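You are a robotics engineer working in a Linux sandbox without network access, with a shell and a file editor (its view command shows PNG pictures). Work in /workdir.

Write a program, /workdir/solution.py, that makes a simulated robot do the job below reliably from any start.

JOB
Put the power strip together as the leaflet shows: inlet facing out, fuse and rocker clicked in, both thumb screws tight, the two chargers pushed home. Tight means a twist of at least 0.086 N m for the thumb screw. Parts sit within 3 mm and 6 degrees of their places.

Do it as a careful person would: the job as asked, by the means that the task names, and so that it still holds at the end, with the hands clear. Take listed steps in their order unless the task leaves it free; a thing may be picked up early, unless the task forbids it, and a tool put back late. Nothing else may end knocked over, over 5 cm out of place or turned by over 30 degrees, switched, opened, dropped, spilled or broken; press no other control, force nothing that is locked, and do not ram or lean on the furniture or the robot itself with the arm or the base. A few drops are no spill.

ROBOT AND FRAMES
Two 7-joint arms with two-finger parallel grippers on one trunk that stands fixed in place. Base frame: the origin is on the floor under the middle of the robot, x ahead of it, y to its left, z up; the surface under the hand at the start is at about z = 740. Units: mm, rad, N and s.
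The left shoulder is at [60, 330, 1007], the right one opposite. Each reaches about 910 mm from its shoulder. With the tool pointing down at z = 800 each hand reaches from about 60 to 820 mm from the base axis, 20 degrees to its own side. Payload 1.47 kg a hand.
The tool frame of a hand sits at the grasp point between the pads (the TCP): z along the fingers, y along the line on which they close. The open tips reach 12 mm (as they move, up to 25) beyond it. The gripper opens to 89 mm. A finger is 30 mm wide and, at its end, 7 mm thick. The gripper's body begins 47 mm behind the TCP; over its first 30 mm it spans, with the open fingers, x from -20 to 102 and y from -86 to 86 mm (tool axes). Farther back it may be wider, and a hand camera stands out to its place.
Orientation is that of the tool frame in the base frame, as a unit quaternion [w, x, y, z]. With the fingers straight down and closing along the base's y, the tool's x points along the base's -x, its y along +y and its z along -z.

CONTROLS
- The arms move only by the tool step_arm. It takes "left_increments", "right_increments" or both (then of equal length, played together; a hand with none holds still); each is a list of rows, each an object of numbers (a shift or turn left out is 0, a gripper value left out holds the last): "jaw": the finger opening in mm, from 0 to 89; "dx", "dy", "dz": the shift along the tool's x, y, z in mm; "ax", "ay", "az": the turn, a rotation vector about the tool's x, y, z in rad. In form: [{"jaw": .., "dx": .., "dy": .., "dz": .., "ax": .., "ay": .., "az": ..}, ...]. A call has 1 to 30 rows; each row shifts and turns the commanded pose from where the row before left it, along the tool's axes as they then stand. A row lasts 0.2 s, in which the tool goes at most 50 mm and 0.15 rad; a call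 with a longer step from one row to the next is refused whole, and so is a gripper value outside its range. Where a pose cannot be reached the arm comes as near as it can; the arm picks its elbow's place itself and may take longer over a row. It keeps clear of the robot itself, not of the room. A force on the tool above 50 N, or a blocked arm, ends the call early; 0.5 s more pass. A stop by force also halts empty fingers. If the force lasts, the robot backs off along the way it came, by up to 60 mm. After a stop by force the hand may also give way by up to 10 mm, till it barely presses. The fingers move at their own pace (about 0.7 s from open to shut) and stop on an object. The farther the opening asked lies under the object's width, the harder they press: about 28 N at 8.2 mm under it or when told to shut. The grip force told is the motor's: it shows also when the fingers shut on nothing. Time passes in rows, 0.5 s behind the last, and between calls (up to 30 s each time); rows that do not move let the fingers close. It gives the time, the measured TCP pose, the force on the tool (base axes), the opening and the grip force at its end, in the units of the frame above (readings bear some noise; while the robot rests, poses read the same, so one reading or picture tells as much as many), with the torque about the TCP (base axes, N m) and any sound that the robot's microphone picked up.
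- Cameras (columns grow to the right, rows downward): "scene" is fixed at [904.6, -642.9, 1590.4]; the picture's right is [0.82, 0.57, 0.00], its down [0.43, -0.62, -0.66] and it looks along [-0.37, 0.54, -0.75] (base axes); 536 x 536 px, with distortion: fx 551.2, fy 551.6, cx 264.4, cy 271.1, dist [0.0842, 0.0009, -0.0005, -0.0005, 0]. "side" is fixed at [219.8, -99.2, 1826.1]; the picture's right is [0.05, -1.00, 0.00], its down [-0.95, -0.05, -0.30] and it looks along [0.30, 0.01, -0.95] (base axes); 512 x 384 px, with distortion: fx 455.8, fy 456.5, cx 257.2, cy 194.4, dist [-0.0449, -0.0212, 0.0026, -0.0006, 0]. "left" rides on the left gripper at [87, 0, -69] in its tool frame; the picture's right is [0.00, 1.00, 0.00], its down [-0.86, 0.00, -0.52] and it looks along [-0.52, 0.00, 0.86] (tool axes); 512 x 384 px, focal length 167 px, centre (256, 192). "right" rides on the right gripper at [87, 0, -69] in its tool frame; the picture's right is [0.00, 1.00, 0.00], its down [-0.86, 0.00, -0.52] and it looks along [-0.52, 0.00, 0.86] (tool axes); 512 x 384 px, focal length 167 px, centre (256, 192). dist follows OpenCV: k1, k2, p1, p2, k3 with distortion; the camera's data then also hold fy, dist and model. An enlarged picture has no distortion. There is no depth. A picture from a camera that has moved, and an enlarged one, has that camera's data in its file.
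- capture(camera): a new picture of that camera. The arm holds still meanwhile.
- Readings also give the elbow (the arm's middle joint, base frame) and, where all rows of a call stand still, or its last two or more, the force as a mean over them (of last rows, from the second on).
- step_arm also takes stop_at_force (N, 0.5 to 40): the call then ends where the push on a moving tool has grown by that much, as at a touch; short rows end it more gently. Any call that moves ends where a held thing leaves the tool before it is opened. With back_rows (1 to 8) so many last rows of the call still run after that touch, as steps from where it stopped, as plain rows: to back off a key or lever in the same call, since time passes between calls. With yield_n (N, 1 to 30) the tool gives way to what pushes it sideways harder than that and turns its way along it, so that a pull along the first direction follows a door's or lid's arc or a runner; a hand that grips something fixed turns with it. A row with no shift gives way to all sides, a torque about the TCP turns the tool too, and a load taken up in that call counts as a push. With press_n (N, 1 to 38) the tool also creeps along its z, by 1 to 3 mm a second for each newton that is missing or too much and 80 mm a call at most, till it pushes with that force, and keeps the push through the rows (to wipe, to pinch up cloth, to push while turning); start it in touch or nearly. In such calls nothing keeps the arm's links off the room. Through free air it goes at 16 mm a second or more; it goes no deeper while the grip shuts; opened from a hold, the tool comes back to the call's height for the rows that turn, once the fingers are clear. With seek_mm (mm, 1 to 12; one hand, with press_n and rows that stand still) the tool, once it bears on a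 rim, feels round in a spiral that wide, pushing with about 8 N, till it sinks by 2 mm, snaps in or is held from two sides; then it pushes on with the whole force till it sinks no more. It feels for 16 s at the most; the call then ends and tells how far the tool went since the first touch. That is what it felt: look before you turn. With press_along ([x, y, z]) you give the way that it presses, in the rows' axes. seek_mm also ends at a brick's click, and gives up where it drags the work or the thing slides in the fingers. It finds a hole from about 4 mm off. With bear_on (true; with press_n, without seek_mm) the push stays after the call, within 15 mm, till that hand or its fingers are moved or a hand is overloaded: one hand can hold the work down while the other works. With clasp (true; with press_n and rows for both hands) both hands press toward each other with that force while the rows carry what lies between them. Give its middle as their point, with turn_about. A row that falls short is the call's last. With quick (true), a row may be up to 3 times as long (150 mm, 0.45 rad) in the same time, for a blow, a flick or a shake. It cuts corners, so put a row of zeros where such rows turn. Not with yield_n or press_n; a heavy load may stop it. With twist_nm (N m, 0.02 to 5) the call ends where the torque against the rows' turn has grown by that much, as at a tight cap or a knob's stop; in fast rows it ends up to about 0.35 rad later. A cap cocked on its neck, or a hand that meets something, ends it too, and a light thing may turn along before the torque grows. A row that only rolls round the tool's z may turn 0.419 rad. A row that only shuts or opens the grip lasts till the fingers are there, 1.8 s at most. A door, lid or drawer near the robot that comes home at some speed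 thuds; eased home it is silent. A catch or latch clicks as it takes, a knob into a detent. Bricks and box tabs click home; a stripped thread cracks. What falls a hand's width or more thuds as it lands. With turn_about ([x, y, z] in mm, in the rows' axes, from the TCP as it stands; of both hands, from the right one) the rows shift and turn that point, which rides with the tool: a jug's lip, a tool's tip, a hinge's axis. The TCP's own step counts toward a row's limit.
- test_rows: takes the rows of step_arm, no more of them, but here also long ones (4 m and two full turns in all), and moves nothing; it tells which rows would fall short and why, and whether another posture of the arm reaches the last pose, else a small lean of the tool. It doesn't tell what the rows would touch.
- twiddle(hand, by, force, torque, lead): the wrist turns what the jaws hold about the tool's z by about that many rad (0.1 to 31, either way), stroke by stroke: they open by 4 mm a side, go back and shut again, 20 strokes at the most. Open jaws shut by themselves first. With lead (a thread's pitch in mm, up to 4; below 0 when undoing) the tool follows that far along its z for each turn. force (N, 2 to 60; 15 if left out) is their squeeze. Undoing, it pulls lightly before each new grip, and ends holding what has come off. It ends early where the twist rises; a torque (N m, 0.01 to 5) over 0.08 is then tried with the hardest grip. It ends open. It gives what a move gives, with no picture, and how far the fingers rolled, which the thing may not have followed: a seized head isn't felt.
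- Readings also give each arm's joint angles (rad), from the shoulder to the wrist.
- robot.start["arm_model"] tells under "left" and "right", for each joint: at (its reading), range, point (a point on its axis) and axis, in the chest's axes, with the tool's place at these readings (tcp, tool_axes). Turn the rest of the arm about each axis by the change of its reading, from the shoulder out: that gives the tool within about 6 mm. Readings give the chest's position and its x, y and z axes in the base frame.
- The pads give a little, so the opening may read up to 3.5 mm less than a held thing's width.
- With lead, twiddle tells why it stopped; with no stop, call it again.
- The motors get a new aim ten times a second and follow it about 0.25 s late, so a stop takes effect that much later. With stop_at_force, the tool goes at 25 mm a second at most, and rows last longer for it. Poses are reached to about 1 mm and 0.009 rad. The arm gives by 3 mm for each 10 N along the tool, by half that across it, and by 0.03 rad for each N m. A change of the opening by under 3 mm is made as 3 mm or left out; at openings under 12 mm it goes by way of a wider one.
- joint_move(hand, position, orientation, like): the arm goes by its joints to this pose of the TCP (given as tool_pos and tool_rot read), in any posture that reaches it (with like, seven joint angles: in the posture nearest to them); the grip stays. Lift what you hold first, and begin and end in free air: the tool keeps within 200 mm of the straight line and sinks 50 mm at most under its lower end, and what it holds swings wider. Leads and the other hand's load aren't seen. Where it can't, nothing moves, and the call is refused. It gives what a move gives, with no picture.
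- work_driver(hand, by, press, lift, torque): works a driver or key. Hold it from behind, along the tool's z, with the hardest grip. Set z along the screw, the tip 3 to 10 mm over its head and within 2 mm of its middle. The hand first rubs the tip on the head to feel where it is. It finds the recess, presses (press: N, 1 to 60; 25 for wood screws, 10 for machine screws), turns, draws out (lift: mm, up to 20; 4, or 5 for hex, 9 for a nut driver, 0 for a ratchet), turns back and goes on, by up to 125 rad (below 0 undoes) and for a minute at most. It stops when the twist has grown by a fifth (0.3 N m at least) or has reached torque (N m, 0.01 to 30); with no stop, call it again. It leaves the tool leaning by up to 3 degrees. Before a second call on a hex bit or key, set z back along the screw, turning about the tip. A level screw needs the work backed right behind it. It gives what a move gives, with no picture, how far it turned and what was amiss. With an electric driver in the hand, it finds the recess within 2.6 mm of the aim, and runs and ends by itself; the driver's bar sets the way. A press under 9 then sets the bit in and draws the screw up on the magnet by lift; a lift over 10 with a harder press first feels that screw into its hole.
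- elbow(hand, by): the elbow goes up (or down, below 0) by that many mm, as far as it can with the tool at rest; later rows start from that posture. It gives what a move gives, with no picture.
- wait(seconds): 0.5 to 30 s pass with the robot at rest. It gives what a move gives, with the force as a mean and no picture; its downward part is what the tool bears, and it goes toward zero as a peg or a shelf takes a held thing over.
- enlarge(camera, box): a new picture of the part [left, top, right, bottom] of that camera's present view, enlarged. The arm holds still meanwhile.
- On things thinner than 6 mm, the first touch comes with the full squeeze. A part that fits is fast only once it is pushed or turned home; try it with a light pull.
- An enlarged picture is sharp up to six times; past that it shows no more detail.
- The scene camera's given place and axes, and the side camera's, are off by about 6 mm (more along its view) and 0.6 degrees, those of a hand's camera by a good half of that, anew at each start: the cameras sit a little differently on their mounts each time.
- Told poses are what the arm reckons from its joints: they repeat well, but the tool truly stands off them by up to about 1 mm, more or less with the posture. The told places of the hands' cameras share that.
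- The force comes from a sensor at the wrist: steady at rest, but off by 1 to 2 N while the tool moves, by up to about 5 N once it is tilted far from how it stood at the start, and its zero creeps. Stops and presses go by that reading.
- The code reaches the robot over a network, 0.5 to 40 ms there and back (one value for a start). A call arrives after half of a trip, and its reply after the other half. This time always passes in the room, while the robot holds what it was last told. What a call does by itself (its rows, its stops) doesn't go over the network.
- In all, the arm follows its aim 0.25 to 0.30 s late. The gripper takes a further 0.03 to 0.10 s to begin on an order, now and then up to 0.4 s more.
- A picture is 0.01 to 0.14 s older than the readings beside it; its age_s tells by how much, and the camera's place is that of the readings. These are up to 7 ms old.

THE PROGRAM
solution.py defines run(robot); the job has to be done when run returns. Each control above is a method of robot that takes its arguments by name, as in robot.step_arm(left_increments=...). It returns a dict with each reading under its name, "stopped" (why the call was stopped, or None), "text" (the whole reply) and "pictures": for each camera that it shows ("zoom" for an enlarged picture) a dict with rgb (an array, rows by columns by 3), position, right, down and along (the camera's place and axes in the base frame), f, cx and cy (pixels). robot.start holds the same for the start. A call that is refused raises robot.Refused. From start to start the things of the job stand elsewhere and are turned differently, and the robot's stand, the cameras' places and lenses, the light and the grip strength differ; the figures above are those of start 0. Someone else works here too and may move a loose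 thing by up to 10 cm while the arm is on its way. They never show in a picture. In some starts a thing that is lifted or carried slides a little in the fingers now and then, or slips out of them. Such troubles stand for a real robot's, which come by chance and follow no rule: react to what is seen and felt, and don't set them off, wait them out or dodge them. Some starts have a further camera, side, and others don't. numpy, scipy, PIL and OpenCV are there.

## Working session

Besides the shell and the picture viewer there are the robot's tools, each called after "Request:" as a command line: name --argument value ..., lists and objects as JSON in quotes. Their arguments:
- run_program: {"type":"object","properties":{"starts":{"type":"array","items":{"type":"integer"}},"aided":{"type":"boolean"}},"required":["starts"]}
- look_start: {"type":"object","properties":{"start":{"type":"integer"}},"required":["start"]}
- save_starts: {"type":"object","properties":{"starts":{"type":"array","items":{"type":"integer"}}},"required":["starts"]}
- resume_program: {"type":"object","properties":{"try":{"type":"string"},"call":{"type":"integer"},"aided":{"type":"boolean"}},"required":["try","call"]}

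Start 0 reads:
time_s: 0.0
left_tool_pos: [409.8, 215.1, 1045.6]
left_tool_rot: [0.0, -0.002, 1.0, -0.002]
left_contact_force: [0.0, 0.0, 0.0]
left_ft_torque: [0.0, 0.0, 0.0]
left_grip_width: 88.8
left_finger_force: 0.1
left_joint angles: [0.654, -0.396, -0.281, 2.189, -0.108, 1.335, -2.719]
left_elbow: [15.9, 382.0, 1297.0]
right_tool_pos: [545.4, -288.8, 999.1]
right_tool_rot: [0.0, 0.001, 1.0, 0.001]
right_contact_force: [0.0, 0.0, 0.0]
right_ft_torque: [0.0, 0.0, 0.0]
right_grip_width: 88.8
right_finger_force: 0.1
right_joint angles: [1.864, -0.553, -1.508, 1.873, -0.567, 1.347, -2.632]
right_elbow: [153.8, -460.1, 1257.8]
chest position: [0.0, 0.1, 1006.7]
chest axes: [[1.0, 0.0004, 0.0], [-0.0004, 1.0, 0.0], [0.0, 0.0, 1.0]]
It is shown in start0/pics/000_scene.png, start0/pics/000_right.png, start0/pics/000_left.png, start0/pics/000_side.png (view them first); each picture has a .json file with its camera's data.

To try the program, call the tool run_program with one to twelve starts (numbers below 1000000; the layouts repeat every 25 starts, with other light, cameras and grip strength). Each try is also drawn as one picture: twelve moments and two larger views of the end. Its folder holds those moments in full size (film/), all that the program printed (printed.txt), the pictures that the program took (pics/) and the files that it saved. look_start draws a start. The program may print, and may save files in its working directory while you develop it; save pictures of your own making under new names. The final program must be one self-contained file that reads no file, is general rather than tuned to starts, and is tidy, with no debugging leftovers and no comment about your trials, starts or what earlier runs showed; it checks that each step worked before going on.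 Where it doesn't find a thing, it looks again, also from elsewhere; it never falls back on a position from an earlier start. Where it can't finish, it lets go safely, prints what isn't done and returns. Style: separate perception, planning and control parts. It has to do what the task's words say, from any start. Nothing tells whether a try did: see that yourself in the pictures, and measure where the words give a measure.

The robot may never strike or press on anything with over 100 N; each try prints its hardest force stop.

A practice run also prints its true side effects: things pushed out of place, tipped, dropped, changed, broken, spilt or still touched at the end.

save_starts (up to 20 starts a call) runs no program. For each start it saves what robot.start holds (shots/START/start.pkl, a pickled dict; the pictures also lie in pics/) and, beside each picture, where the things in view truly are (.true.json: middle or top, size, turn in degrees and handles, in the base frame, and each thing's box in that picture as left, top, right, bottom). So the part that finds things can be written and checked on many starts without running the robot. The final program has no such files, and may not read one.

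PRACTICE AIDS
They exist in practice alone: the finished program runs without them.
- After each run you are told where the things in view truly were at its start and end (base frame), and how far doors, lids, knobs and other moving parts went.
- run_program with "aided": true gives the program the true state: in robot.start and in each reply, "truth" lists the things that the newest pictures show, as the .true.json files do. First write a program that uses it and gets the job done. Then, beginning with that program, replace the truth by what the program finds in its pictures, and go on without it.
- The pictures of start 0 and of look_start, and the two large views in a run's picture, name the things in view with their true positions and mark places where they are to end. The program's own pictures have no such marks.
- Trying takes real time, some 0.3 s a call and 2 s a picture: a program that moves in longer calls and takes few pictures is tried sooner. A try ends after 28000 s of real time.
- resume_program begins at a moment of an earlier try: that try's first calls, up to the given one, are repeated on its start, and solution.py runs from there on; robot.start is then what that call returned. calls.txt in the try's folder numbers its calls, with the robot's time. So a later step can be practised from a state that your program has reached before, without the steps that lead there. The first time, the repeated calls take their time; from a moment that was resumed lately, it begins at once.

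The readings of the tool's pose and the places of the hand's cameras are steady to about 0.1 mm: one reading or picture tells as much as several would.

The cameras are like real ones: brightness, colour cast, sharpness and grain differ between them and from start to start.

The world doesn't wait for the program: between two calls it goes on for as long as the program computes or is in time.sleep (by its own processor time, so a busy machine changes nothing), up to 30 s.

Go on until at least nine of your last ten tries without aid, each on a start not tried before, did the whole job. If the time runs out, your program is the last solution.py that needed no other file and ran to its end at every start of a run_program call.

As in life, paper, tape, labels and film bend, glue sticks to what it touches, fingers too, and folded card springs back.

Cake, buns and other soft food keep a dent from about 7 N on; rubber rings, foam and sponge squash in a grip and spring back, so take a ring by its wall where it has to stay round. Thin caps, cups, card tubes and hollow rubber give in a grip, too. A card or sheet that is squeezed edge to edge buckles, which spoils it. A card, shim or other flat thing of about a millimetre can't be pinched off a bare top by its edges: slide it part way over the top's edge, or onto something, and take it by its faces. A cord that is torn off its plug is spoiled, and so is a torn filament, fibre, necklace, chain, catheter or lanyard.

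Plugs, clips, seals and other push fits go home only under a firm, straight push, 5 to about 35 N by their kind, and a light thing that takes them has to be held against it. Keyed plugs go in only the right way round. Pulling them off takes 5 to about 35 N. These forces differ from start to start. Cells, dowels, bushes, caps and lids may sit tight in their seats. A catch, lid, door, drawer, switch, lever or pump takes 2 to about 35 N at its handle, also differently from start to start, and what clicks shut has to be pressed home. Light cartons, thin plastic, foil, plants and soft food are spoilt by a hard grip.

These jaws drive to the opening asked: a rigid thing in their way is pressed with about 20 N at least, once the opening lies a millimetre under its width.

```bash
cd /workdir; ls -laR . | head -50; cat start0/pics/*.json; nproc; free -g
```

```text
.:
total 16
drwxr-xr-x  4 agent agent 4096 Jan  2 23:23 .
drwxr-xr-x 22 root  root  4096 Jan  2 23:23 ..
drwxr-xr-x  2 agent agent 4096 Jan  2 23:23 pics
drwxr-xr-x  3 agent agent 4096 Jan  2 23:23 start0

./pics:
total 8
drwxr-xr-x 2 agent agent 4096 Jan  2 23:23 .
drwxr-xr-x 4 agent agent 4096 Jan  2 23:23 ..

./start0:
total 12
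drwxr-xr-x 3 agent agent 4096 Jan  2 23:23 .
drwxr-xr-x 4 agent agent 4096 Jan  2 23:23 ..
drwxr-xr-x 2 agent agent 4096 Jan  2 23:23 pics

./start0/pics:
total 1332
drwxr-xr-x 2 agent agent   4096 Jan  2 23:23 .
drwxr-xr-x 3 agent agent   4096 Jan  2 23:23 ..
-rw-r--r-- 1 agent agent    194 Jan  1  1970 000_left.json
-rw-r--r-- 1 agent agent 321467 Jan  1  1970 000_left.png
-rw-r--r-- 1 agent agent    194 Jan  1  1970 000_right.json
-rw-r--r-- 1 agent agent 326744 Jan  1  1970 000_right.png
-rw-r--r-- 1 agent agent    275 Jan  1  1970 000_scene.json
-rw-r--r-- 1 agent agent 428781 Jan  1  1970 000_scene.png
-rw-r--r-- 1 agent agent    276 Jan  1  1970 000_side.json
-rw-r--r-- 1 agent agent 256011 Jan  1  1970 000_side.png
{"position": [322.3, 215.6, 1114.8], "right": [-0.0073, 1.0, -0.0024], "down": [0.8556, 0.0075, 0.5177], "along": [0.5177, 0.0018, -0.8556], "f": 167.4, "cx": 256.0, "cy": 192.0, "age_s": 0.034}{"position": [458.7, -289.4, 1067.9], "right": [-0.0023, 1.0, 0.0019], "down": [0.8558, 0.0009, 0.5174], "along": [0.5174, 0.0028, -0.8558], "f": 167.4, "cx": 256.0, "cy": 192.0, "age_s": 0.025}{"position": [904.6, -642.9, 1590.4], "right": [0.8233, 0.5676, 0.0], "down": [0.4265, -0.6187, -0.6598], "along": [-0.3745, 0.5432, -0.7515], "f": 551.2, "cx": 264.4, "cy": 271.1, "fy": 551.6, "dist": [0.0842, 0.0009, -0.0005, -0.0005, 0], "model": "radial", "age_s": 0.099}{"position": [219.8, -99.2, 1826.1], "right": [0.0474, -0.9989, 0.0], "down": [-0.9538, -0.0453, -0.2971], "along": [0.2967, 0.0141, -0.9549], "f": 455.8, "cx": 257.2, "cy": 194.4, "fy": 456.5, "dist": [-0.0449, -0.0212, 0.0026, -0.0006, 0], "model": "radial", "age_s": 0.128}2
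               total        used        free      shared  buff/cache   available
Mem:               3           0           3           0           0           3
Swap:              0           0           0
```

View /workdir/start0/pics/000_scene.png

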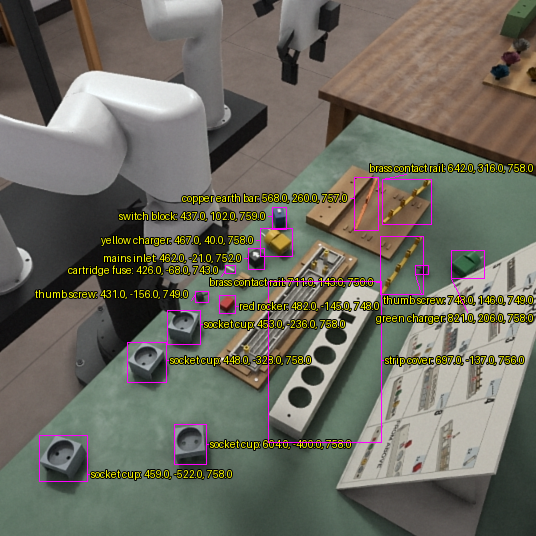

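View /workdir/start0/pics/000_side.png

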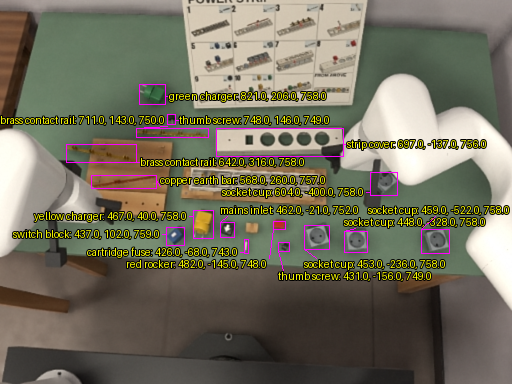

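View /workdir/start0/pics/000_left.png

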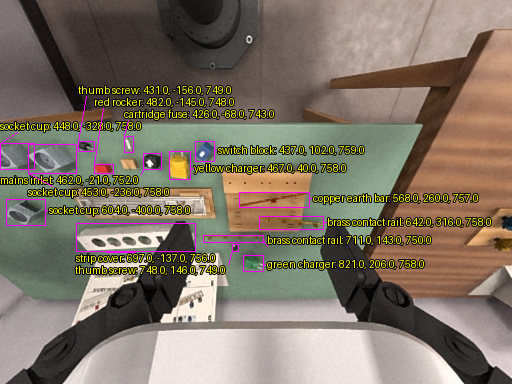

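View /workdir/start0/pics/000_right.png

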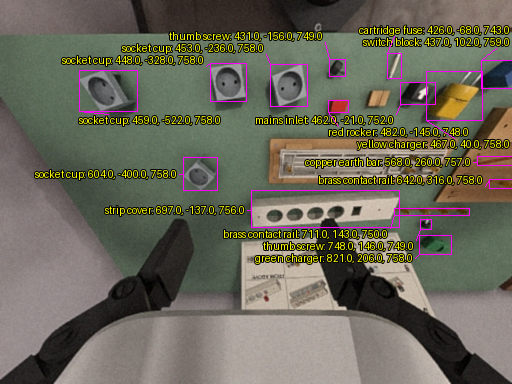

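Request:
save_starts --starts '[0,1,2,3,4,5,6,7,8,9,10,11,12]'

```text
shots/0: start.pkl, pics/000_scene.true.json, pics/000_right.true.json, pics/000_left.true.json, pics/000_side.true.json
shots/1: start.pkl, pics/000_scene.true.json, pics/000_right.true.json, pics/000_left.true.json, pics/000_side.true.json
shots/2: start.pkl, pics/000_scene.true.json, pics/000_right.true.json, pics/000_left.true.json, pics/000_side.true.json
shots/3: start.pkl, pics/000_scene.true.json, pics/000_right.true.json, pics/000_left.true.json, pics/000_side.true.json
shots/4: start.pkl, pics/000_scene.true.json, pics/000_right.true.json, pics/000_left.true.json, pics/000_side.true.json
shots/5: start.pkl, pics/000_scene.true.json, pics/000_right.true.json, pics/000_left.true.json, pics/000_side.true.json
shots/6: start.pkl, pics/000_scene.true.json, pics/000_right.true.json, pics/000_left.true.json, pics/000_side.true.json
shots/7: start.pkl, pics/000_scene.true.json, pics/000_right.true.json, pics/000_left.true.json, pics/000_side.true.json
shots/8: start.pkl, pics/000_scene.true.json, pics/000_right.true.json, pics/000_left.true.json, pics/000_side.true.json
shots/9: start.pkl, pics/000_scene.true.json, pics/000_right.true.json, pics/000_left.true.json, pics/000_side.true.json
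shots/10: start.pkl, pics/000_scene.true.json, pics/000_right.true.json, pics/000_left.true.json, pics/000_side.true.json
shots/11: start.pkl, pics/000_scene.true.json, pics/000_right.true.json, pics/000_left.true.json, pics/000_side.true.json
shots/12: start.pkl, pics/000_scene.true.json, pics/000_right.true.json, pics/000_left.true.json, pics/000_side.true.json
```

```bash
cd /workdir; ls -R shots | head -40; cat shots/0/pics/*side.true.json; python -c "
import pickle
d=pickle.load(open('shots/0/start.pkl','rb'))
for k,v in d.items():
    if k!='pictures': print(k,':',v)
print(d['pictures'].keys())
print({k:v for k,v in d['pictures']['scene'].items() if k!='rgb'})
"; python -V; pip list 2>/dev/null; which gcc g++ cc
```

```text
shots:
0
1
10
11
12
2
3
4
5
6
7
8
9

shots/0:
pics
start.pkl

shots/0/pics:
000_left.json
000_left.png
000_left.true.json
000_right.json
000_right.png
000_right.true.json
000_scene.json
000_scene.png
000_scene.true.json
000_side.json
000_side.png
000_side.true.json

shots/1:
pics
start.pkl

shots/1/pics:
000_left.json
000_left.png
{"time_s": 0.0, "things": [{"name": "copper earth bar", "centre": [568.0, 260.0, 757.0], "size": [186.0, 6.0, 19.0], "yaw": -77.0, "tilt": 0, "foot_top_z": [748.0, 767.0], "box": [91, 175, 156, 188]}, {"name": "brass contact rail", "centre": [642.0, 316.0, 758.0], "size": [186.0, 7.0, 20.0], "yaw": 81.0, "tilt": 0, "foot_top_z": [748.0, 768.0], "box": [66, 144, 136, 162]}, {"name": "brass contact rail", "centre": [711.0, 143.0, 750.0], "size": [186.0, 7.0, 20.0], "yaw": 90.0, "tilt": 0, "foot_top_z": [740.0, 760.0], "box": [136, 128, 208, 137]}, {"name": "mains inlet", "centre": [462.0, -21.0, 752.0], "size": [24.0, 26.0, 25.0], "yaw": -15.0, "tilt": 0, "foot_top_z": [740.0, 765.0], "box": [220, 222, 234, 237]}, {"name":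 "switch block", "centre": [437.0, 102.0, 759.0], "size": [22.0, 30.0, 38.0], "yaw": -133.0, "tilt": 0, "foot_top_z": [740.0, 778.0], "box": [166, 227, 184, 245]}, {"name": "socket cup", "centre": [448.0, -328.0, 758.0], "size": [42.0, 44.0, 36.0], "yaw": -173.0, "tilt": 0, "foot_top_z": [740.0, 776.0], "box": [344, 231, 367, 252]}, {"name": "socket cup", "centre": [453.0, -236.0, 758.0], "size": [42.0, 44.0, 36.0], "yaw": -161.0, "tilt": 0, "foot_top_z": [740.0, 776.0], "box": [304, 225, 329, 249]}, {"name": "socket cup", "centre": [459.0, -522.0, 758.0], "size": [42.0, 44.0, 36.0], "yaw": -75.0, "tilt": 0, "foot_top_z": [740.0, 776.0], "box": [421, 229, 449, 253]}, {"name": "socket cup", "centre": [604.0, -400.0, 758.0], "size": [42.0, 44.0, 36.0], "yaw": -47.0, "tilt": 0, "foot_top_z": [740.0, 776.0], "box": [370, 172, 397, 195]}, {"name": "strip cover", "centre": [697.0, -137.0, 756.0], "size": [320.0, 58.0, 33.0], "yaw": -86.0, "tilt": 0, "foot_top_z": [740.0, 773.0], "box": [216, 128, 343, 156]}, {"name": "cartridge fuse", "centre": [426.0, -68.0, 743.0], "size": [6.0, 32.0, 6.0], "yaw": -92.0, "tilt": 0, "foot_top_z": [740.0, 746.0], "box": [244, 239, 248, 253]}, {"name": "red rocker", "centre": [482.0, -145.0, 748.0], "size": [18.0, 26.0, 16.0], "yaw": -1.0, "tilt": 0, "foot_top_z": [740.0, 756.0], "box": [273, 221, 285, 229]}, {"name": "thumb screw", "centre": [748.0, 146.0, 749.0], "size": [18.0, 18.0, 24.0], "yaw": -166.0, "tilt": 90, "foot_top_z": [740.0, 758.0], "box": [167, 114, 175, 124]}, {"name": "thumb screw", "centre": [431.0, -156.0, 749.0], "size": [18.0, 18.0, 24.0], "yaw": 62.0, "tilt": 90, "foot_top_z": [740.0, 758.0], "box": [278, 242, 289, 251]}, {"name": "green charger", "centre": [821.0, 206.0, 758.0], "size": [36.0, 36.0, 64.0], "yaw": -108.0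, "tilt": 100, "foot_top_z": [735.0, 782.0], "box": [139, 84, 165, 104]}, {"name": "yellow charger", "centre": [467.0, 40.0, 758.0], "size": [36.0, 36.0, 64.0], "yaw": -10.0, "tilt": 100, "foot_top_z": [735.0, 782.0], "box": [193, 210, 213, 238]}]}stopped : None
text : time_s: 0.0
left_tool_pos: [409.8, 215.1, 1045.6]
left_tool_rot: [0.0, -0.002, 1.0, -0.002]
left_contact_force: [0.0, 0.0, 0.0]
left_ft_torque: [0.0, 0.0, 0.0]
left_grip_width: 88.8
left_finger_force: 0.1
left_joint angles: [0.654, -0.396, -0.281, 2.189, -0.108, 1.335, -2.719]
left_elbow: [15.9, 382.0, 1297.0]
right_tool_pos: [545.4, -288.8, 999.1]
right_tool_rot: [0.0, 0.001, 1.0, 0.001]
right_contact_force: [0.0, 0.0, 0.0]
right_ft_torque: [0.0, 0.0, 0.0]
right_grip_width: 88.8
right_finger_force: 0.1
right_joint angles: [1.864, -0.553, -1.508, 1.873, -0.567, 1.347, -2.632]
right_elbow: [153.8, -460.1, 1257.8]
chest position: [0.0, 0.1, 1006.7]
chest axes: [[1.0, 0.0004, 0.0], [-0.0004, 1.0, 0.0], [0.0, 0.0, 1.0]]
time_s : 0.0
left_tool_pos : [409.8, 215.1, 1045.6]
left_tool_rot : [0.0, -0.002, 1.0, -0.002]
left_contact_force : [0.0, 0.0, 0.0]
left_ft_torque : [0.0, 0.0, 0.0]
left_grip_width : 88.8
left_finger_force : 0.1
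left_joint angles : [0.654, -0.396, -0.281, 2.189, -0.108, 1.335, -2.719]
left_elbow : [15.9, 382.0, 1297.0]
right_tool_pos : [545.4, -288.8, 999.1]
right_tool_rot : [0.0, 0.001, 1.0, 0.001]
right_contact_force : [0.0, 0.0, 0.0]
right_ft_torque : [0.0, 0.0, 0.0]
right_grip_width : 88.8
right_finger_force : 0.1
right_joint angles : [1.864, -0.553, -1.508, 1.873, -0.567, 1.347, -2.632]
right_elbow : [153.8, -460.1, 1257.8]
chest position : [0.0, 0.1, 1006.7]
chest axes : [[1.0, 0.0004, 0.0], [-0.0004, 1.0, 0.0], [0.0, 0.0, 1.0]]
arm_model : {'left': {'at': [0.6538, -0.39584, -0.2803, 2.18812, -0.10734, 1.33465, -2.71887], 'range': [[-3.05433, 3.05433], [-2.02458, 2.05949], [-3.05433, 3.05433], [-0.05236, 3.15905], [-3.05433, 3.05433], [-1.65806, 3.10669], [-3.05433, 3.05433]], 'point': [[60.0, 330.0, 0.0], [60.0, 330.0, 0.0], [-29.7, 398.7, 270.3], [16.1, 381.9, 289.8], [340.1, 246.7, 285.3], [340.1, 246.7, 285.3], [409.6, 215.4, 188.5]], 'axis': [[0.0, 0.0, -1.0], [0.6082, 0.7938, 0.0], [0.3061, -0.2345, -0.9227], [0.3818, 0.9181, -0.1067], [-0.8883, 0.3964, 0.2319], [0.4069, 0.9135, -0.0024], [-0.0009, 0.0031, 1.0]], 'slides': [False, False, False, False, False, False, False], 'tcp': [409.8, 215.0, 38.7], 'tool_axes': [[-1.0, -0.0037, -0.0009], [-0.0036, 1.0, -0.0031], [0.0009, -0.0031, -1.0]]}, 'right': {'at': [1.86471, -0.55379, -1.50762, 1.87239, -0.56776, 1.3467, -2.63196], 'range': [[-3.05433, 3.05433], [-2.02458, 2.05949], [-3.05433, 3.05433], [-0.05236, 3.15905], [-3.05433, 3.05433], [-1.65806, 3.10669], [-3.05433, 3.05433]], 'point': [[60.0, -330.0, 0.0], [60.0, -330.0, 0.0], [104.6, -477.5, 249.2], [154.0, -459.6, 251.0], [478.7, -326.4, 239.0], [478.7, -326.4, 239.0], [545.2, -289.4, 142.0]], 'axis': [[0.0, 0.0, 1.0], [-0.9571, -0.2897, 0.0], [0.1524, -0.5033,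 0.8506], [-0.3063, 0.7942, 0.5248], [0.852, 0.4747, -0.221], [-0.4866, 0.8736, 0.0004], [0.0009, 0.001, -1.0]], 'slides': [False, False, False, False, False, False, False], 'tcp': [545.3, -289.2, -7.7], 'tool_axes': [[-1.0, 0.0014, -0.0009], [0.0014, 1.0, 0.001], [0.0009, 0.001, -1.0]]}}
dict_keys(['scene', 'right', 'left', 'side'])
{'position': array([ 904.6, -642.9, 1590.4]), 'right': array([0.8233, 0.5676, 0.    ]), 'down': array([ 0.4265, -0.6187, -0.6598]), 'along': array([-0.3745,  0.5432, -0.7515]), 'f': 551.2, 'cx': 264.4, 'cy': 271.1, 'fy': 551.6, 'dist': array([ 0.0842,  0.0009, -0.0005, -0.0005,  0.    ]), 'model': 'radial', 'age_s': 0.099}
Python 3.13.15which: no gcc in (/usr/local/sbin:/usr/local/bin:/usr/sbin:/usr/bin:/sbin:/bin)
which: no g++ in (/usr/local/sbin:/usr/local/bin:/usr/sbin:/usr/bin:/sbin:/bin)
which: no cc in (/usr/local/sbin:/usr/local/bin:/usr/sbin:/usr/bin:/sbin:/bin)
```

Request:
save_starts --starts '[13,14,15,16,17,18,19,20,21,22,23,24]'

```text
shots/13: start.pkl, pics/000_scene.true.json, pics/000_right.true.json, pics/000_left.true.json, pics/000_side.true.json
shots/14: start.pkl, pics/000_scene.true.json, pics/000_right.true.json, pics/000_left.true.json, pics/000_side.true.json
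shots/15: start.pkl, pics/000_scene.true.json, pics/000_right.true.json, pics/000_left.true.json, pics/000_side.true.json
shots/16: start.pkl, pics/000_scene.true.json, pics/000_right.true.json, pics/000_left.true.json, pics/000_side.true.json
shots/17: start.pkl, pics/000_scene.true.json, pics/000_right.true.json, pics/000_left.true.json, pics/000_side.true.json
shots/18: start.pkl, pics/000_scene.true.json, pics/000_right.true.json, pics/000_left.true.json, pics/000_side.true.json
shots/19: start.pkl, pics/000_scene.true.json, pics/000_right.true.json, pics/000_left.true.json, pics/000_side.true.json
shots/20: start.pkl, pics/000_scene.true.json, pics/000_right.true.json, pics/000_left.true.json, pics/000_side.true.json
shots/21: start.pkl, pics/000_scene.true.json, pics/000_right.true.json, pics/000_left.true.json, pics/000_side.true.json
shots/22: start.pkl, pics/000_scene.true.json, pics/000_right.true.json, pics/000_left.true.json, pics/000_side.true.json
shots/23: start.pkl, pics/000_scene.true.json, pics/000_right.true.json, pics/000_left.true.json, pics/000_side.true.json
shots/24: start.pkl, pics/000_scene.true.json, pics/000_right.true.json, pics/000_left.true.json, pics/000_side.true.json
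```

```bash
cd /workdir; python -c "
import importlib.metadata as m
for d in m.distributions(): print(d.name,d.version)
"
cat > summ.py <<'E'
import json,glob,pickle,numpy as np
for s in range(25):
    th={}
    for f in glob.glob(f'shots/{s}/pics/*.true.json'):
        for t in json.load(open(f))['things']:
            th[(t['name'],tuple(t.get('centre',t.get('top'))))]=t
    d=pickle.load(open(f'shots/{s}/start.pkl','rb'))
    print('==',s,list(d['pictures']),d['pictures']['scene']['position'],d['pictures']['scene']['rgb'].shape,d['left_tool_pos'],d['right_tool_pos'],d['chest position'],d['pictures']['left']['f'],d['pictures']['left']['rgb'].shape)
    for k in sorted(th):
        t=th[k]; print('  ',t['name'],[int(v) for v in t['centre']],[int(v) for v in t['size']],int(t['yaw']),t['tilt'],[int(v) for v in t['foot_top_z']])
E
python summ.py > summ.txt; head -120 summ.txt; grep == summ.txt
```

```text
opencv-python-headless 4.12.0.88
PyOpenGL 3.1.10
scipy 1.16.1
pillow 12.3.0
fsspec 2024.12.0
numpy 2.3.5
absl-py 2.2.2
glfw 2.10.0
mujoco 3.10.0
etils 1.12.0
typing_extensions 4.15.0
importlib_resources 6.4.4
zipp 3.21.0
== 0 ['scene', 'right', 'left', 'side'] [ 904.6 -642.9 1590.4] (536, 536, 3) [409.8, 215.1, 1045.6] [545.4, -288.8, 999.1] [0.0, 0.1, 1006.7] 167.4 (384, 512, 3)
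   brass contact rail [642, 316, 758] [186, 7, 20] 81 0 [748, 768]
   brass contact rail [711, 143, 750] [186, 7, 20] 90 0 [740, 760]
   cartridge fuse [426, -68, 743] [6, 32, 6] -92 0 [740, 746]
   copper earth bar [568, 260, 757] [186, 6, 19] -77 0 [748, 767]
   green charger [821, 206, 758] [36, 36, 64] -108 100 [735, 782]
   mains inlet [462, -21, 752] [24, 26, 25] -15 0 [740, 765]
   red rocker [482, -145, 748] [18, 26, 16] -1 0 [740, 756]
   socket cup [448, -328, 758] [42, 44, 36] -173 0 [740, 776]
   socket cup [453, -236, 758] [42, 44, 36] -161 0 [740, 776]
   socket cup [459, -522, 758] [42, 44, 36] -75 0 [740, 776]
   socket cup [604, -400, 758] [42, 44, 36] -47 0 [740, 776]
   strip cover [697, -137, 756] [320, 58, 33] -86 0 [740, 773]
   switch block [437, 102, 759] [22, 30, 38] -133 0 [740, 778]
   thumb screw [431, -156, 749] [18, 18, 24] 62 90 [740, 758]
   thumb screw [748, 146, 749] [18, 18, 24] -166 90 [740, 758]
   yellow charger [467, 40, 758] [36, 36, 64] -10 100 [735, 782]
== 1 ['scene', 'right', 'left', 'side'] [ 421.5  899.4 1649.7] (536, 536, 3) [356.1, 163.0, 1090.1] [439.4, -217.3, 997.5] [0.0, 0.0, 1006.9] 167.4 (384, 512, 3)
   brass contact rail [763, 190, 758] [186, 7, 20] -90 0 [748, 768]
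   brass contact rail [791, 61, 750] [186, 7, 20] 3 0 [740, 760]
   cartridge fuse [581, -198, 743] [6, 32, 6] -81 0 [740, 746]
   copper earth bar [682, 200, 757] [186, 6, 19] -84 0 [748, 767]
   green charger [855, 166, 758] [36, 36, 64] 53 100 [735, 782]
   mains inlet [558, 79, 752] [24, 26, 25] 98 0 [740, 765]
   red rocker [557, -240, 748] [18, 26, 16] -129 0 [740, 756]
   socket cup [592, -525, 758] [42, 44, 36] 27 0 [740, 776]
   socket cup [623, -449, 758] [42, 44, 36] 104 0 [740, 776]
   socket cup [693, -546, 758] [42, 44, 36] 160 0 [740, 776]
   socket cup [745, -458, 758] [42, 44, 36] -77 0 [740, 776]
   strip cover [818, -175, 756] [320, 58, 33] -104 0 [740, 773]
   switch block [619, -157, 759] [22, 30, 38] 83 0 [740, 778]
   thumb screw [529, 191, 749] [18, 18, 24] 64 90 [740, 758]
   thumb screw [620, -49, 749] [18, 18, 24] -83 90 [740, 758]
   yellow charger [607, 12, 758] [36, 36, 64] -155 90 [735, 780]
== 2 ['scene', 'right', 'left', 'side'] [ 868.9  727.1 1467. ] (536, 536, 3) [407.5, 219.2, 1094.1] [432.9, -165.1, 995.2] [0.1, -0.0, 1007.0] 167.4 (384, 512, 3)
   brass contact rail [731, 284, 758] [186, 7, 20] 87 0 [748, 768]
   brass contact rail [815, 278, 750] [186, 7, 20] -94 0 [740, 760]
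   cartridge fuse [493, -93, 743] [6, 32, 6] -104 0 [740, 746]
   copper earth bar [649, 364, 757] [186, 6, 19] -85 0 [748, 767]
   green charger [486, 164, 758] [36, 36, 64] 164 100 [735, 782]
   mains inlet [566, 45, 752] [24, 26, 25] -97 0 [740, 765]
   red rocker [548, -290, 748] [18, 26, 16] -69 0 [740, 756]
   socket cup [564, -207, 758] [42, 44, 36] -179 0 [740, 776]
   socket cup [602, -382, 758] [42, 44, 36] 27 0 [740, 776]
   socket cup [692, -345, 758] [42, 44, 36] -16 0 [740, 776]
   socket cup [736, -264, 758] [42, 44, 36] 106 0 [740, 776]
   strip cover [751, -23, 756] [320, 58, 33] 93 0 [740, 773]
   switch block [506, 52, 759] [22, 30, 38] -120 0 [740, 778]
   thumb screw [626, 469, 749] [18, 18, 24] 62 90 [738, 760]
   thumb screw [742, 168, 749] [18, 18, 24] 39 90 [740, 758]
   yellow charger [477, 274, 758] [36, 36, 64] 82 100 [735, 782]
== 3 ['scene', 'right', 'left', 'side'] [-234.1  781.5 2292.8] (536, 536, 3) [459.4, 191.8, 1068.7] [481.4, -259.3, 1019.0] [-0.2, -0.2, 1007.1] 167.4 (384, 512, 3)
   brass contact rail [448, 229, 758] [186, 7, 20] -92 0 [748, 768]
   brass contact rail [554, 137, 750] [186, 7, 20] -115 0 [740, 760]
   cartridge fuse [350, -171, 743] [6, 32, 6] -69 0 [740, 746]
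   copper earth bar [272, 53, 749] [186, 6, 19] 86 0 [740, 759]
   green charger [300, 349, 758] [36, 36, 64] -134 100 [735, 782]
   mains inlet [311, -246, 752] [24, 26, 25] -17 0 [740, 765]
   red rocker [283, -127, 748] [18, 26, 16] 44 0 [740, 756]
   socket cup [299, -386, 758] [42, 44, 36] 50 0 [740, 776]
   socket cup [461, -297, 758] [42, 44, 36] -99 0 [740, 776]
   socket cup [510, -372, 758] [42, 44, 36] -47 0 [740, 776]
   socket cup [623, -357, 758] [42, 44, 36] 38 0 [740, 776]
   strip cover [548, -140, 756] [320, 58, 33] -85 0 [740, 773]
   switch block [331, 50, 759] [22, 30, 38] 26 0 [740, 778]
   thumb screw [277, 246, 749] [18, 18, 24] -17 90 [740, 758]
   thumb screw [393, 360, 749] [18, 18, 24] -56 90 [740, 758]
   yellow charger [675, 314, 758] [36, 36, 64] 89 100 [735, 782]
== 4 ['scene', 'right', 'left', 'side'] [ 664.   617.3 1445.1] (536, 536, 3) [453.3, 91.2, 1014.0] [384.5, -257.5, 1056.2] [0.1, -0.1, 1007.0] 167.4 (384, 512, 3)
   brass contact rail [630, 213, 758] [186, 7, 20] 95 0 [748, 768]
   brass contact rail [692, 90, 758] [186, 7, 20] -6 0 [748, 768]
   cartridge fuse [504, -78, 743] [6, 32, 6] -69 0 [740, 746]
   copper earth bar [894, 163, 749] [186, 6, 19] 159 0 [740, 759]
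   green charger [497, 151, 758] [36, 36, 64] 8 100 [735, 782]
   mains inlet [561, -167, 752] [24, 26, 25] -9 0 [740, 765]
   red rocker [508, -294, 748] [18, 26, 16] 130 0 [740, 756]
   socket cup [526, -375, 758] [42, 44, 36] 63 0 [740, 776]
   socket cup [610, -600, 758] [42, 44, 36] -74 0 [740, 776]
   socket cup [641, -344, 758] [42, 44, 36] -117 0 [740, 776]
   socket cup [662, -484, 758] [42, 44, 36] 64 0 [740, 776]
   strip cover [776, -236, 756] [320, 58, 33] -89 0 [740, 773]
   switch block [454, -186, 759] [22, 30, 38] 14 0 [740, 778]
   thumb screw [453, 81, 749] [18, 18, 24] -66 90 [740, 758]
   thumb screw [725, 69, 749] [18, 18, 24] -169 90 [736, 761]
   yellow charger [515, 3, 758] [36, 36, 64] 54 100 [735, 782]
== 5 ['scene', 'right', 'left', 'side'] [ 625.4  436.7 1634. ] (536, 536, 3) [447.7, 117.5, 1054.1] [382.1, -260.5, 1080.7] [-0.0, -0.2, 1007.0] 167.4 (384, 512, 3)
   brass contact rail [688, 190, 758] [186, 7, 20] -87 0 [748, 768]
   brass contact rail [837, 109, 750] [186, 7, 20] -123 0 [740, 760]
   cartridge fuse [501, -44, 743] [6, 32, 6] -90 0 [740, 746]
   copper earth bar [625, 190, 757] [186, 6, 19] -90 0 [748, 767]
   green charger [463, 27, 758] [36, 36, 64] -74 100 [735, 782]
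   mains inlet [452, -75, 752] [24, 26, 25] 25 0 [740, 765]
   red rocker [565, -360, 748] [18, 26, 16] -180 0 [740, 756]
   socket cup [526, -219, 758] [42, 44, 36] -14 0 [740, 776]
   socket cup [568, -574, 758] [42, 44, 36] 52 0 [740, 776]
   socket cup [621, -449, 758] [42, 44, 36] 111 0 [740, 776]
   socket cup [724, -390, 758] [42, 44, 36] 175 0 [740, 776]
   strip cover [727, -153, 756] [320, 58, 33] -95 0 [740, 773]
   switch block [620, -328, 759] [22, 30, 38] -161 0 [740, 778]
   thumb screw [516, -83, 749] [18, 18, 24] -150 90 [740, 758]
   thumb screw [825, -51, 749] [18, 18, 24] -88 90 [740, 758]
   yellow charger [479, 252, 758] [36, 36, 64] 102 100 [735, 782]
== 6 ['scene', 'right', 'left', 'side'] [ 899.2 -674.8 1357.3] (536, 536, 3) [446.4, 121.8, 1017.4] [453.3, -322.2, 992.7] [0.0, -0.1, 1007.2] 167.4 (384, 512, 3)
   brass contact rail [563, 244, 758] [186, 7, 20] -95 0 [748, 768]
   brass contact rail [699, 191, 755] [186, 7, 20] -171 3 [740, 769]
   cartridge fuse [439, 16, 743] [6, 32, 6] -66 0 [740, 746]
   copper earth bar [525, 240, 757] [186, 6, 19] -90 0 [748, 767]
   green charger [622, 121, 758] [36, 36, 64] -84 91 [735, 780]
   mains inlet [469, -119, 752] [24, 26, 25] 134 0 [740, 765]
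   red rocker [372, -190, 748] [18, 26, 16] 75 0 [740, 756]
   socket cup [445, -390, 758] [42, 44, 36] -106 0 [740, 776]
   socket cup [493, -312, 758] [42, 44, 36] 97 0 [740, 776]
   socket cup [569, -352, 758] [42, 44, 36] -68 0 [740, 776]
   socket cup [697, -334, 758] [42, 44, 36] -161 0 [740, 776]
   strip cover [676, -95, 756] [320, 58, 33] -85 0 [740, 773]
   switch block [700, 137, 759] [22, 30, 38] -4 0 [740, 778]
   thumb screw [415, 254, 749] [18, 18, 24] -23 90 [740, 758]
   thumb screw [638, -101, 749] [18, 18, 24] -174 90 [738, 760]
   yellow charger [454, 79, 758] [36, 36, 64] -146 91 [735, 780]
== 7 ['scene', 'right', 'left', 'side'] [ 309.6  840.5 1400.8] (536, 536, 3) [353.7, 298.0, 1093.6] [383.1, -77.9, 1081.1] [0.1, 0.2, 1007.0] 167.4 (384, 512, 3)
== 0 ['scene', 'right', 'left', 'side'] [ 904.6 -642.9 1590.4] (536, 536, 3) [409.8, 215.1, 1045.6] [545.4, -288.8, 999.1] [0.0, 0.1, 1006.7] 167.4 (384, 512, 3)
== 1 ['scene', 'right', 'left', 'side'] [ 421.5  899.4 1649.7] (536, 536, 3) [356.1, 163.0, 1090.1] [439.4, -217.3, 997.5] [0.0, 0.0, 1006.9] 167.4 (384, 512, 3)
== 2 ['scene', 'right', 'left', 'side'] [ 868.9  727.1 1467. ] (536, 536, 3) [407.5, 219.2, 1094.1] [432.9, -165.1, 995.2] [0.1, -0.0, 1007.0] 167.4 (384, 512, 3)
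== 3 ['scene', 'right', 'left', 'side'] [-234.1  781.5 2292.8] (536, 536, 3) [459.4, 191.8, 1068.7] [481.4, -259.3, 1019.0] [-0.2, -0.2, 1007.1] 167.4 (384, 512, 3)
== 4 ['scene', 'right', 'left', 'side'] [ 664.   617.3 1445.1] (536, 536, 3) [453.3, 91.2, 1014.0] [384.5, -257.5, 1056.2] [0.1, -0.1, 1007.0] 167.4 (384, 512, 3)
== 5 ['scene', 'right', 'left', 'side'] [ 625.4  436.7 1634. ] (536, 536, 3) [447.7, 117.5, 1054.1] [382.1, -260.5, 1080.7] [-0.0, -0.2, 1007.0] 167.4 (384, 512, 3)
== 6 ['scene', 'right', 'left', 'side'] [ 899.2 -674.8 1357.3] (536, 536, 3) [446.4, 121.8, 1017.4] [453.3, -322.2, 992.7] [0.0, -0.1, 1007.2] 167.4 (384, 512, 3)
== 7 ['scene', 'right', 'left', 'side'] [ 309.6  840.5 1400.8] (536, 536, 3) [353.7, 298.0, 1093.6] [383.1, -77.9, 1081.1] [0.1, 0.2, 1007.0] 167.4 (384, 512, 3)
== 8 ['scene', 'right', 'left', 'side'] [ 751.6  608.  1519.5] (536, 536, 3) [490.4, 85.1, 1010.8] [478.5, -292.9, 1022.0] [-0.0, 0.1, 1006.9] 167.4 (384, 512, 3)
== 9 ['scene', 'right', 'left', 'side'] [ 460.2  798.1 1926.7] (536, 536, 3) [430.8, 288.1, 1017.1] [438.9, -147.5, 1033.7] [0.0, -0.0, 1006.9] 167.4 (384, 512, 3)
== 10 ['scene', 'right', 'left', 'side'] [ 870.9  600.5 1520.3] (536, 536, 3) [426.2, 180.4, 1022.7] [477.6, -224.4, 994.0] [0.0, -0.2, 1007.1] 167.4 (384, 512, 3)
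== 11 ['scene', 'right', 'left', 'side'] [ 258.5  980.3 1626.2] (536, 536, 3) [434.7, 157.5, 1069.9] [441.6, -138.8, 1025.6] [0.0, 0.0, 1006.9] 167.4 (384, 512, 3)
== 12 ['scene', 'right', 'left', 'side'] [ 253.1  697.5 1399. ] (536, 536, 3) [386.5, 65.4, 1090.9] [412.3, -209.9, 1024.3] [0.1, -0.0, 1006.9] 167.4 (384, 512, 3)
== 13 ['scene', 'right', 'left', 'side'] [ 942.5  524.2 1628.4] (536, 536, 3) [439.5, 302.8, 1056.4] [449.9, -107.6, 1022.7] [-0.1, -0.0, 1007.1] 167.4 (384, 512, 3)
== 14 ['scene', 'right', 'left', 'side'] [ 897.7  699.7 1817.6] (536, 536, 3) [380.3, 95.8, 1065.7] [507.0, -327.2, 986.3] [0.1, -0.0, 1007.1] 167.4 (384, 512, 3)
== 15 ['scene', 'right', 'left', 'side'] [ 452.5  671.7 1485.6] (536, 536, 3) [354.9, 165.5, 1091.1] [437.0, -151.2, 1021.0] [-0.0, -0.1, 1007.2] 167.4 (384, 512, 3)
== 16 ['scene', 'right', 'left', 'side'] [-112.6 1234.9 1883.5] (536, 536, 3) [431.6, 167.1, 1049.9] [440.2, -143.6, 1066.9] [0.0, 0.0, 1007.0] 167.4 (384, 512, 3)
== 17 ['scene', 'right', 'left', 'side'] [ 826.7  369.4 1648.1] (536, 536, 3) [375.8, 112.0, 1086.9] [450.7, -209.7, 985.7] [0.1, -0.3, 1007.2] 167.4 (384, 512, 3)
== 18 ['scene', 'right', 'left', 'side'] [ 328.   710.3 1396.3] (536, 536, 3) [374.1, 116.2, 1070.4] [414.6, -204.3, 1033.0] [0.1, -0.0, 1007.0] 167.4 (384, 512, 3)
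== 19 ['scene', 'right', 'left', 'side'] [ 601.2  610.7 1530.2] (536, 536, 3) [436.4, 154.0, 1012.7] [435.6, -258.3, 1008.8] [-0.1, 0.1, 1006.8] 167.4 (384, 512, 3)
== 20 ['scene', 'right', 'left', 'side'] [ 932.2 -731.8 1517. ] (536, 536, 3) [455.4, 82.7, 1008.9] [446.1, -210.4, 1085.9] [0.1, 0.1, 1006.8] 167.4 (384, 512, 3)
== 21 ['scene', 'right', 'left', 'side'] [ 278.9  759.3 1347.4] (536, 536, 3) [388.3, 251.1, 1078.9] [446.7, -121.9, 994.9] [0.1, -0.0, 1007.0] 167.4 (384, 512, 3)
== 22 ['scene', 'right', 'left', 'side'] [ 836.6  456.7 1652.4] (536, 536, 3) [453.2, 93.5, 1035.6] [399.5, -231.8, 1067.0] [-0.1, 0.0, 1007.2] 167.4 (384, 512, 3)
== 23 ['scene', 'right', 'left', 'side'] [ 236.6  709.9 1411.8] (536, 536, 3) [382.1, 84.8, 1072.2] [468.8, -253.2, 1012.3] [-0.2, -0.1, 1007.1] 167.4 (384, 512, 3)
== 24 ['scene', 'right', 'left', 'side'] [ 414.9 -639.3 1554.4] (536, 536, 3) [448.9, 112.0, 1045.6] [415.3, -205.1, 1078.8] [0.1, 0.0, 1006.8] 167.4 (384, 512, 3)
```

```bash
cd /workdir; mkdir -p v; python -c "
import pickle,numpy as np,cv2
for k in range(3):
  ims=[]
  for s in range(k*9,k*9+9):
    d=pickle.load(open(f'shots/{s%25}/start.pkl','rb'))
    im=d['pictures']['side']['rgb'][:,:,::-1].copy()
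    cv2.putText(im,str(s),(5,25),0,0.8,(0,255,255),2)
    ims.append(im)
  cv2.imwrite(f'v/side{k}.png',np.vstack([np.hstack(ims[i*3:i*3+3]) for i in range(3)]))
"
cat > solution.py <<'E'
import pickle, numpy as np
def run(robot):
    print(robot.start.keys())
    print(robot.start.get('truth'))
    print([a for a in dir(robot) if not a.startswith('_')])
    for box in ([185,0,355,115],[185,0,275,60],[270,0,355,60],[185,50,275,115],[270,50,355,115],[175,120,345,210],[175,150,260,214],[250,150,335,214],[160,205,245,269],[235,205,320,269],[60,130,180,220]):
        r=robot.enlarge(camera='side',box=box)
        print({k:(v if k!='rgb' else v.shape) for k,v in r['pictures']['zoom'].items()})
    print(r['text'])
E
```

```text
(no output)
```

Request:
run_program --starts '[0]' --aided true

```text
start 0: the program ran to its end; ended at 0 s after 11 calls; force stops 0; side effects: none; picture: runs/003_start0/film.png
truly, at the start (base frame, mm): copper earth bar middle [568.0, 260.0, 757.0], turned -77.0 degrees; brass contact rail middle [642.0, 316.0, 758.0], turned 81.0 degrees; brass contact rail middle [711.0, 143.0, 750.0], turned 90.0 degrees; mains inlet middle [462.0, -21.0, 752.0], turned -15.0 degrees; switch block middle [437.0, 102.0, 759.0], turned -133.0 degrees; socket cup middle [448.0, -328.0, 758.0], turned -173.0 degrees; socket cup middle [453.0, -236.0, 758.0], turned -161.0 degrees; socket cup middle [459.0, -522.0, 758.0], turned -75.0 degrees; socket cup middle [604.0, -400.0, 758.0], turned -47.0 degrees; strip cover middle [697.0, -137.0, 756.0], turned -86.0 degrees; cartridge fuse middle [426.0, -68.0, 743.0], turned -92.0 degrees; red rocker middle [482.0, -145.0, 748.0], turned -1.0 degrees; thumb screw middle [748.0,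 146.0, 749.0], turned -166.0 degrees; thumb screw middle [431.0, -156.0, 749.0], turned 62.0 degrees; green charger middle [821.0, 206.0, 758.0], turned -108.0 degrees; yellow charger middle [467.0, 40.0, 758.0], turned -10.0 degrees
truly, at the end (base frame, mm): copper earth bar middle [568.0, 260.0, 757.0], turned -77.0 degrees; brass contact rail middle [642.0, 316.0, 758.0], turned 81.0 degrees; brass contact rail middle [711.0, 143.0, 750.0], turned 90.0 degrees; mains inlet middle [462.0, -21.0, 752.0], turned -15.0 degrees; switch block middle [437.0, 102.0, 759.0], turned -133.0 degrees; socket cup middle [448.0, -328.0, 758.0], turned -173.0 degrees; socket cup middle [453.0, -236.0, 758.0], turned -161.0 degrees; socket cup middle [459.0, -522.0, 758.0], turned -75.0 degrees; socket cup middle [604.0, -400.0, 758.0], turned -47.0 degrees; strip cover middle [697.0, -137.0, 756.0], turned -86.0 degrees; cartridge fuse middle [426.0, -68.0, 743.0], turned -92.0 degrees; red rocker middle [482.0, -145.0, 748.0], turned -1.0 degrees; thumb screw middle [748.0, 146.0, 749.0], turned -166.0 degrees; thumb screw middle [431.0, -156.0, 749.0], turned 62.0 degrees; green charger middle [821.0, 206.0, 758.0], turned -108.0 degrees; yellow charger middle [467.0, 40.0, 758.0], turned -10.0 degrees
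.0453, -0.2971]), 'along': array([ 0.2967,  0.0141, -0.9549]), 'f': 2561.2, 'cx': 410.6, 'cy': 1124.3, 'age_s': 0.085, 'rgb': (384, 512, 3)}
{'position': array([ 219.8,  -99.2, 1826.1]), 'right': array([ 0.0474, -0.9989,  0.    ]), 'down': array([-0.9538, -0.0453, -0.2971]), 'along': array([ 0.2967,  0.0141, -0.9549]), 'f': 2701.0, 'cx': -76.4, 'cy': 1176.5, 'age_s': 0.095, 'rgb': (384, 512, 3)}
{'position': array([ 219.8,  -99.2, 1826.1]), 'right': array([ 0.0474, -0.9989,  0.    ]), 'down': array([-0.9538, -0.0453, -0.2971]), 'along': array([ 0.2967,  0.0141, -0.9549]), 'f': 2573.0, 'cx': 410.6, 'cy': 826.8, 'age_s': 0.115, 'rgb': (384, 512, 3)}
{'position': array([ 219.8,  -99.2, 1826.1]), 'right': array([ 0.0474, -0.9989,  0.    ]), 'down': array([-0.9538, -0.0453, -0.2971]), 'along': array([ 0.2967,  0.0141, -0.9549]), 'f': 2644.2, 'cx': -67.8, 'cy': 845.1, 'age_s': 0.068, 'rgb': (384, 512, 3)}
{'position': array([ 219.8,  -99.2, 1826.1]), 'right': array([ 0.0474, -0.9989,  0.    ]), 'down': array([-0.9538, -0.0453, -0.2971]), 'along': array([ 0.2967,  0.0141, -0.9549]), 'f': 1367.8, 'cx': 247.3, 'cy': 280.6, 'age_s': 0.088, 'rgb': (384, 512, 3)}
{'position': array([ 219.8,  -99.2, 1826.1]), 'right': array([ 0.0474, -0.9989,  0.    ]), 'down': array([-0.9538, -0.0453, -0.2971]), 'along': array([ 0.2967,  0.0141, -0.9549]), 'f': 2734.7, 'cx': 494.6, 'cy': 266.7, 'age_s': 0.118, 'rgb': (384, 512, 3)}
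{'position': array([ 219.8,  -99.2, 1826.1]), 'right': array([ 0.0474, -0.9989,  0.    ]), 'down': array([-0.9538, -0.0453, -0.2971]), 'along': array([ 0.2967,  0.0141, -0.9549]), 'f': 2734.7, 'cx': 43.7, 'cy': 266.7, 'age_s': 0.128, 'rgb': (384, 512, 3)}
{'position': array([ 219.8,  -99.2, 1826.1]), 'right': array([ 0.0474, -0.9989,  0.    ]), 'down': array([-0.9538, -0.0453, -0.2971]), 'along': array([ 0.2967,  0.0141, -0.9549]), 'f': 2731.1, 'cx': 584.4, 'cy': -63.1, 'age_s': 0.081, 'rgb': (384, 512, 3)}
{'position': array([ 219.8,  -99.2, 1826.1]), 'right': array([ 0.0474, -0.9989,  0.    ]), 'down': array([-0.9538, -0.0453, -0.2971]), 'along': array([ 0.2967,  0.0141, -0.9549]), 'f': 2738.3, 'cx': 133.7, 'cy': -63.9, 'age_s': 0.101, 'rgb': (384, 512, 3)}
{'position': array([ 219.8,  -99.2, 1826.1]), 'right': array([ 0.0474, -0.9989,  0.    ]), 'down': array([-0.9538, -0.0453, -0.2971]), 'along': array([ 0.2967,  0.0141, -0.9549]), 'f': 1913.8, 'cx': 836.5, 'cy': 275.3, 'age_s': 0.121, 'rgb': (384, 512, 3)}
4.20 times; it has an f, cx and cy of its own
```

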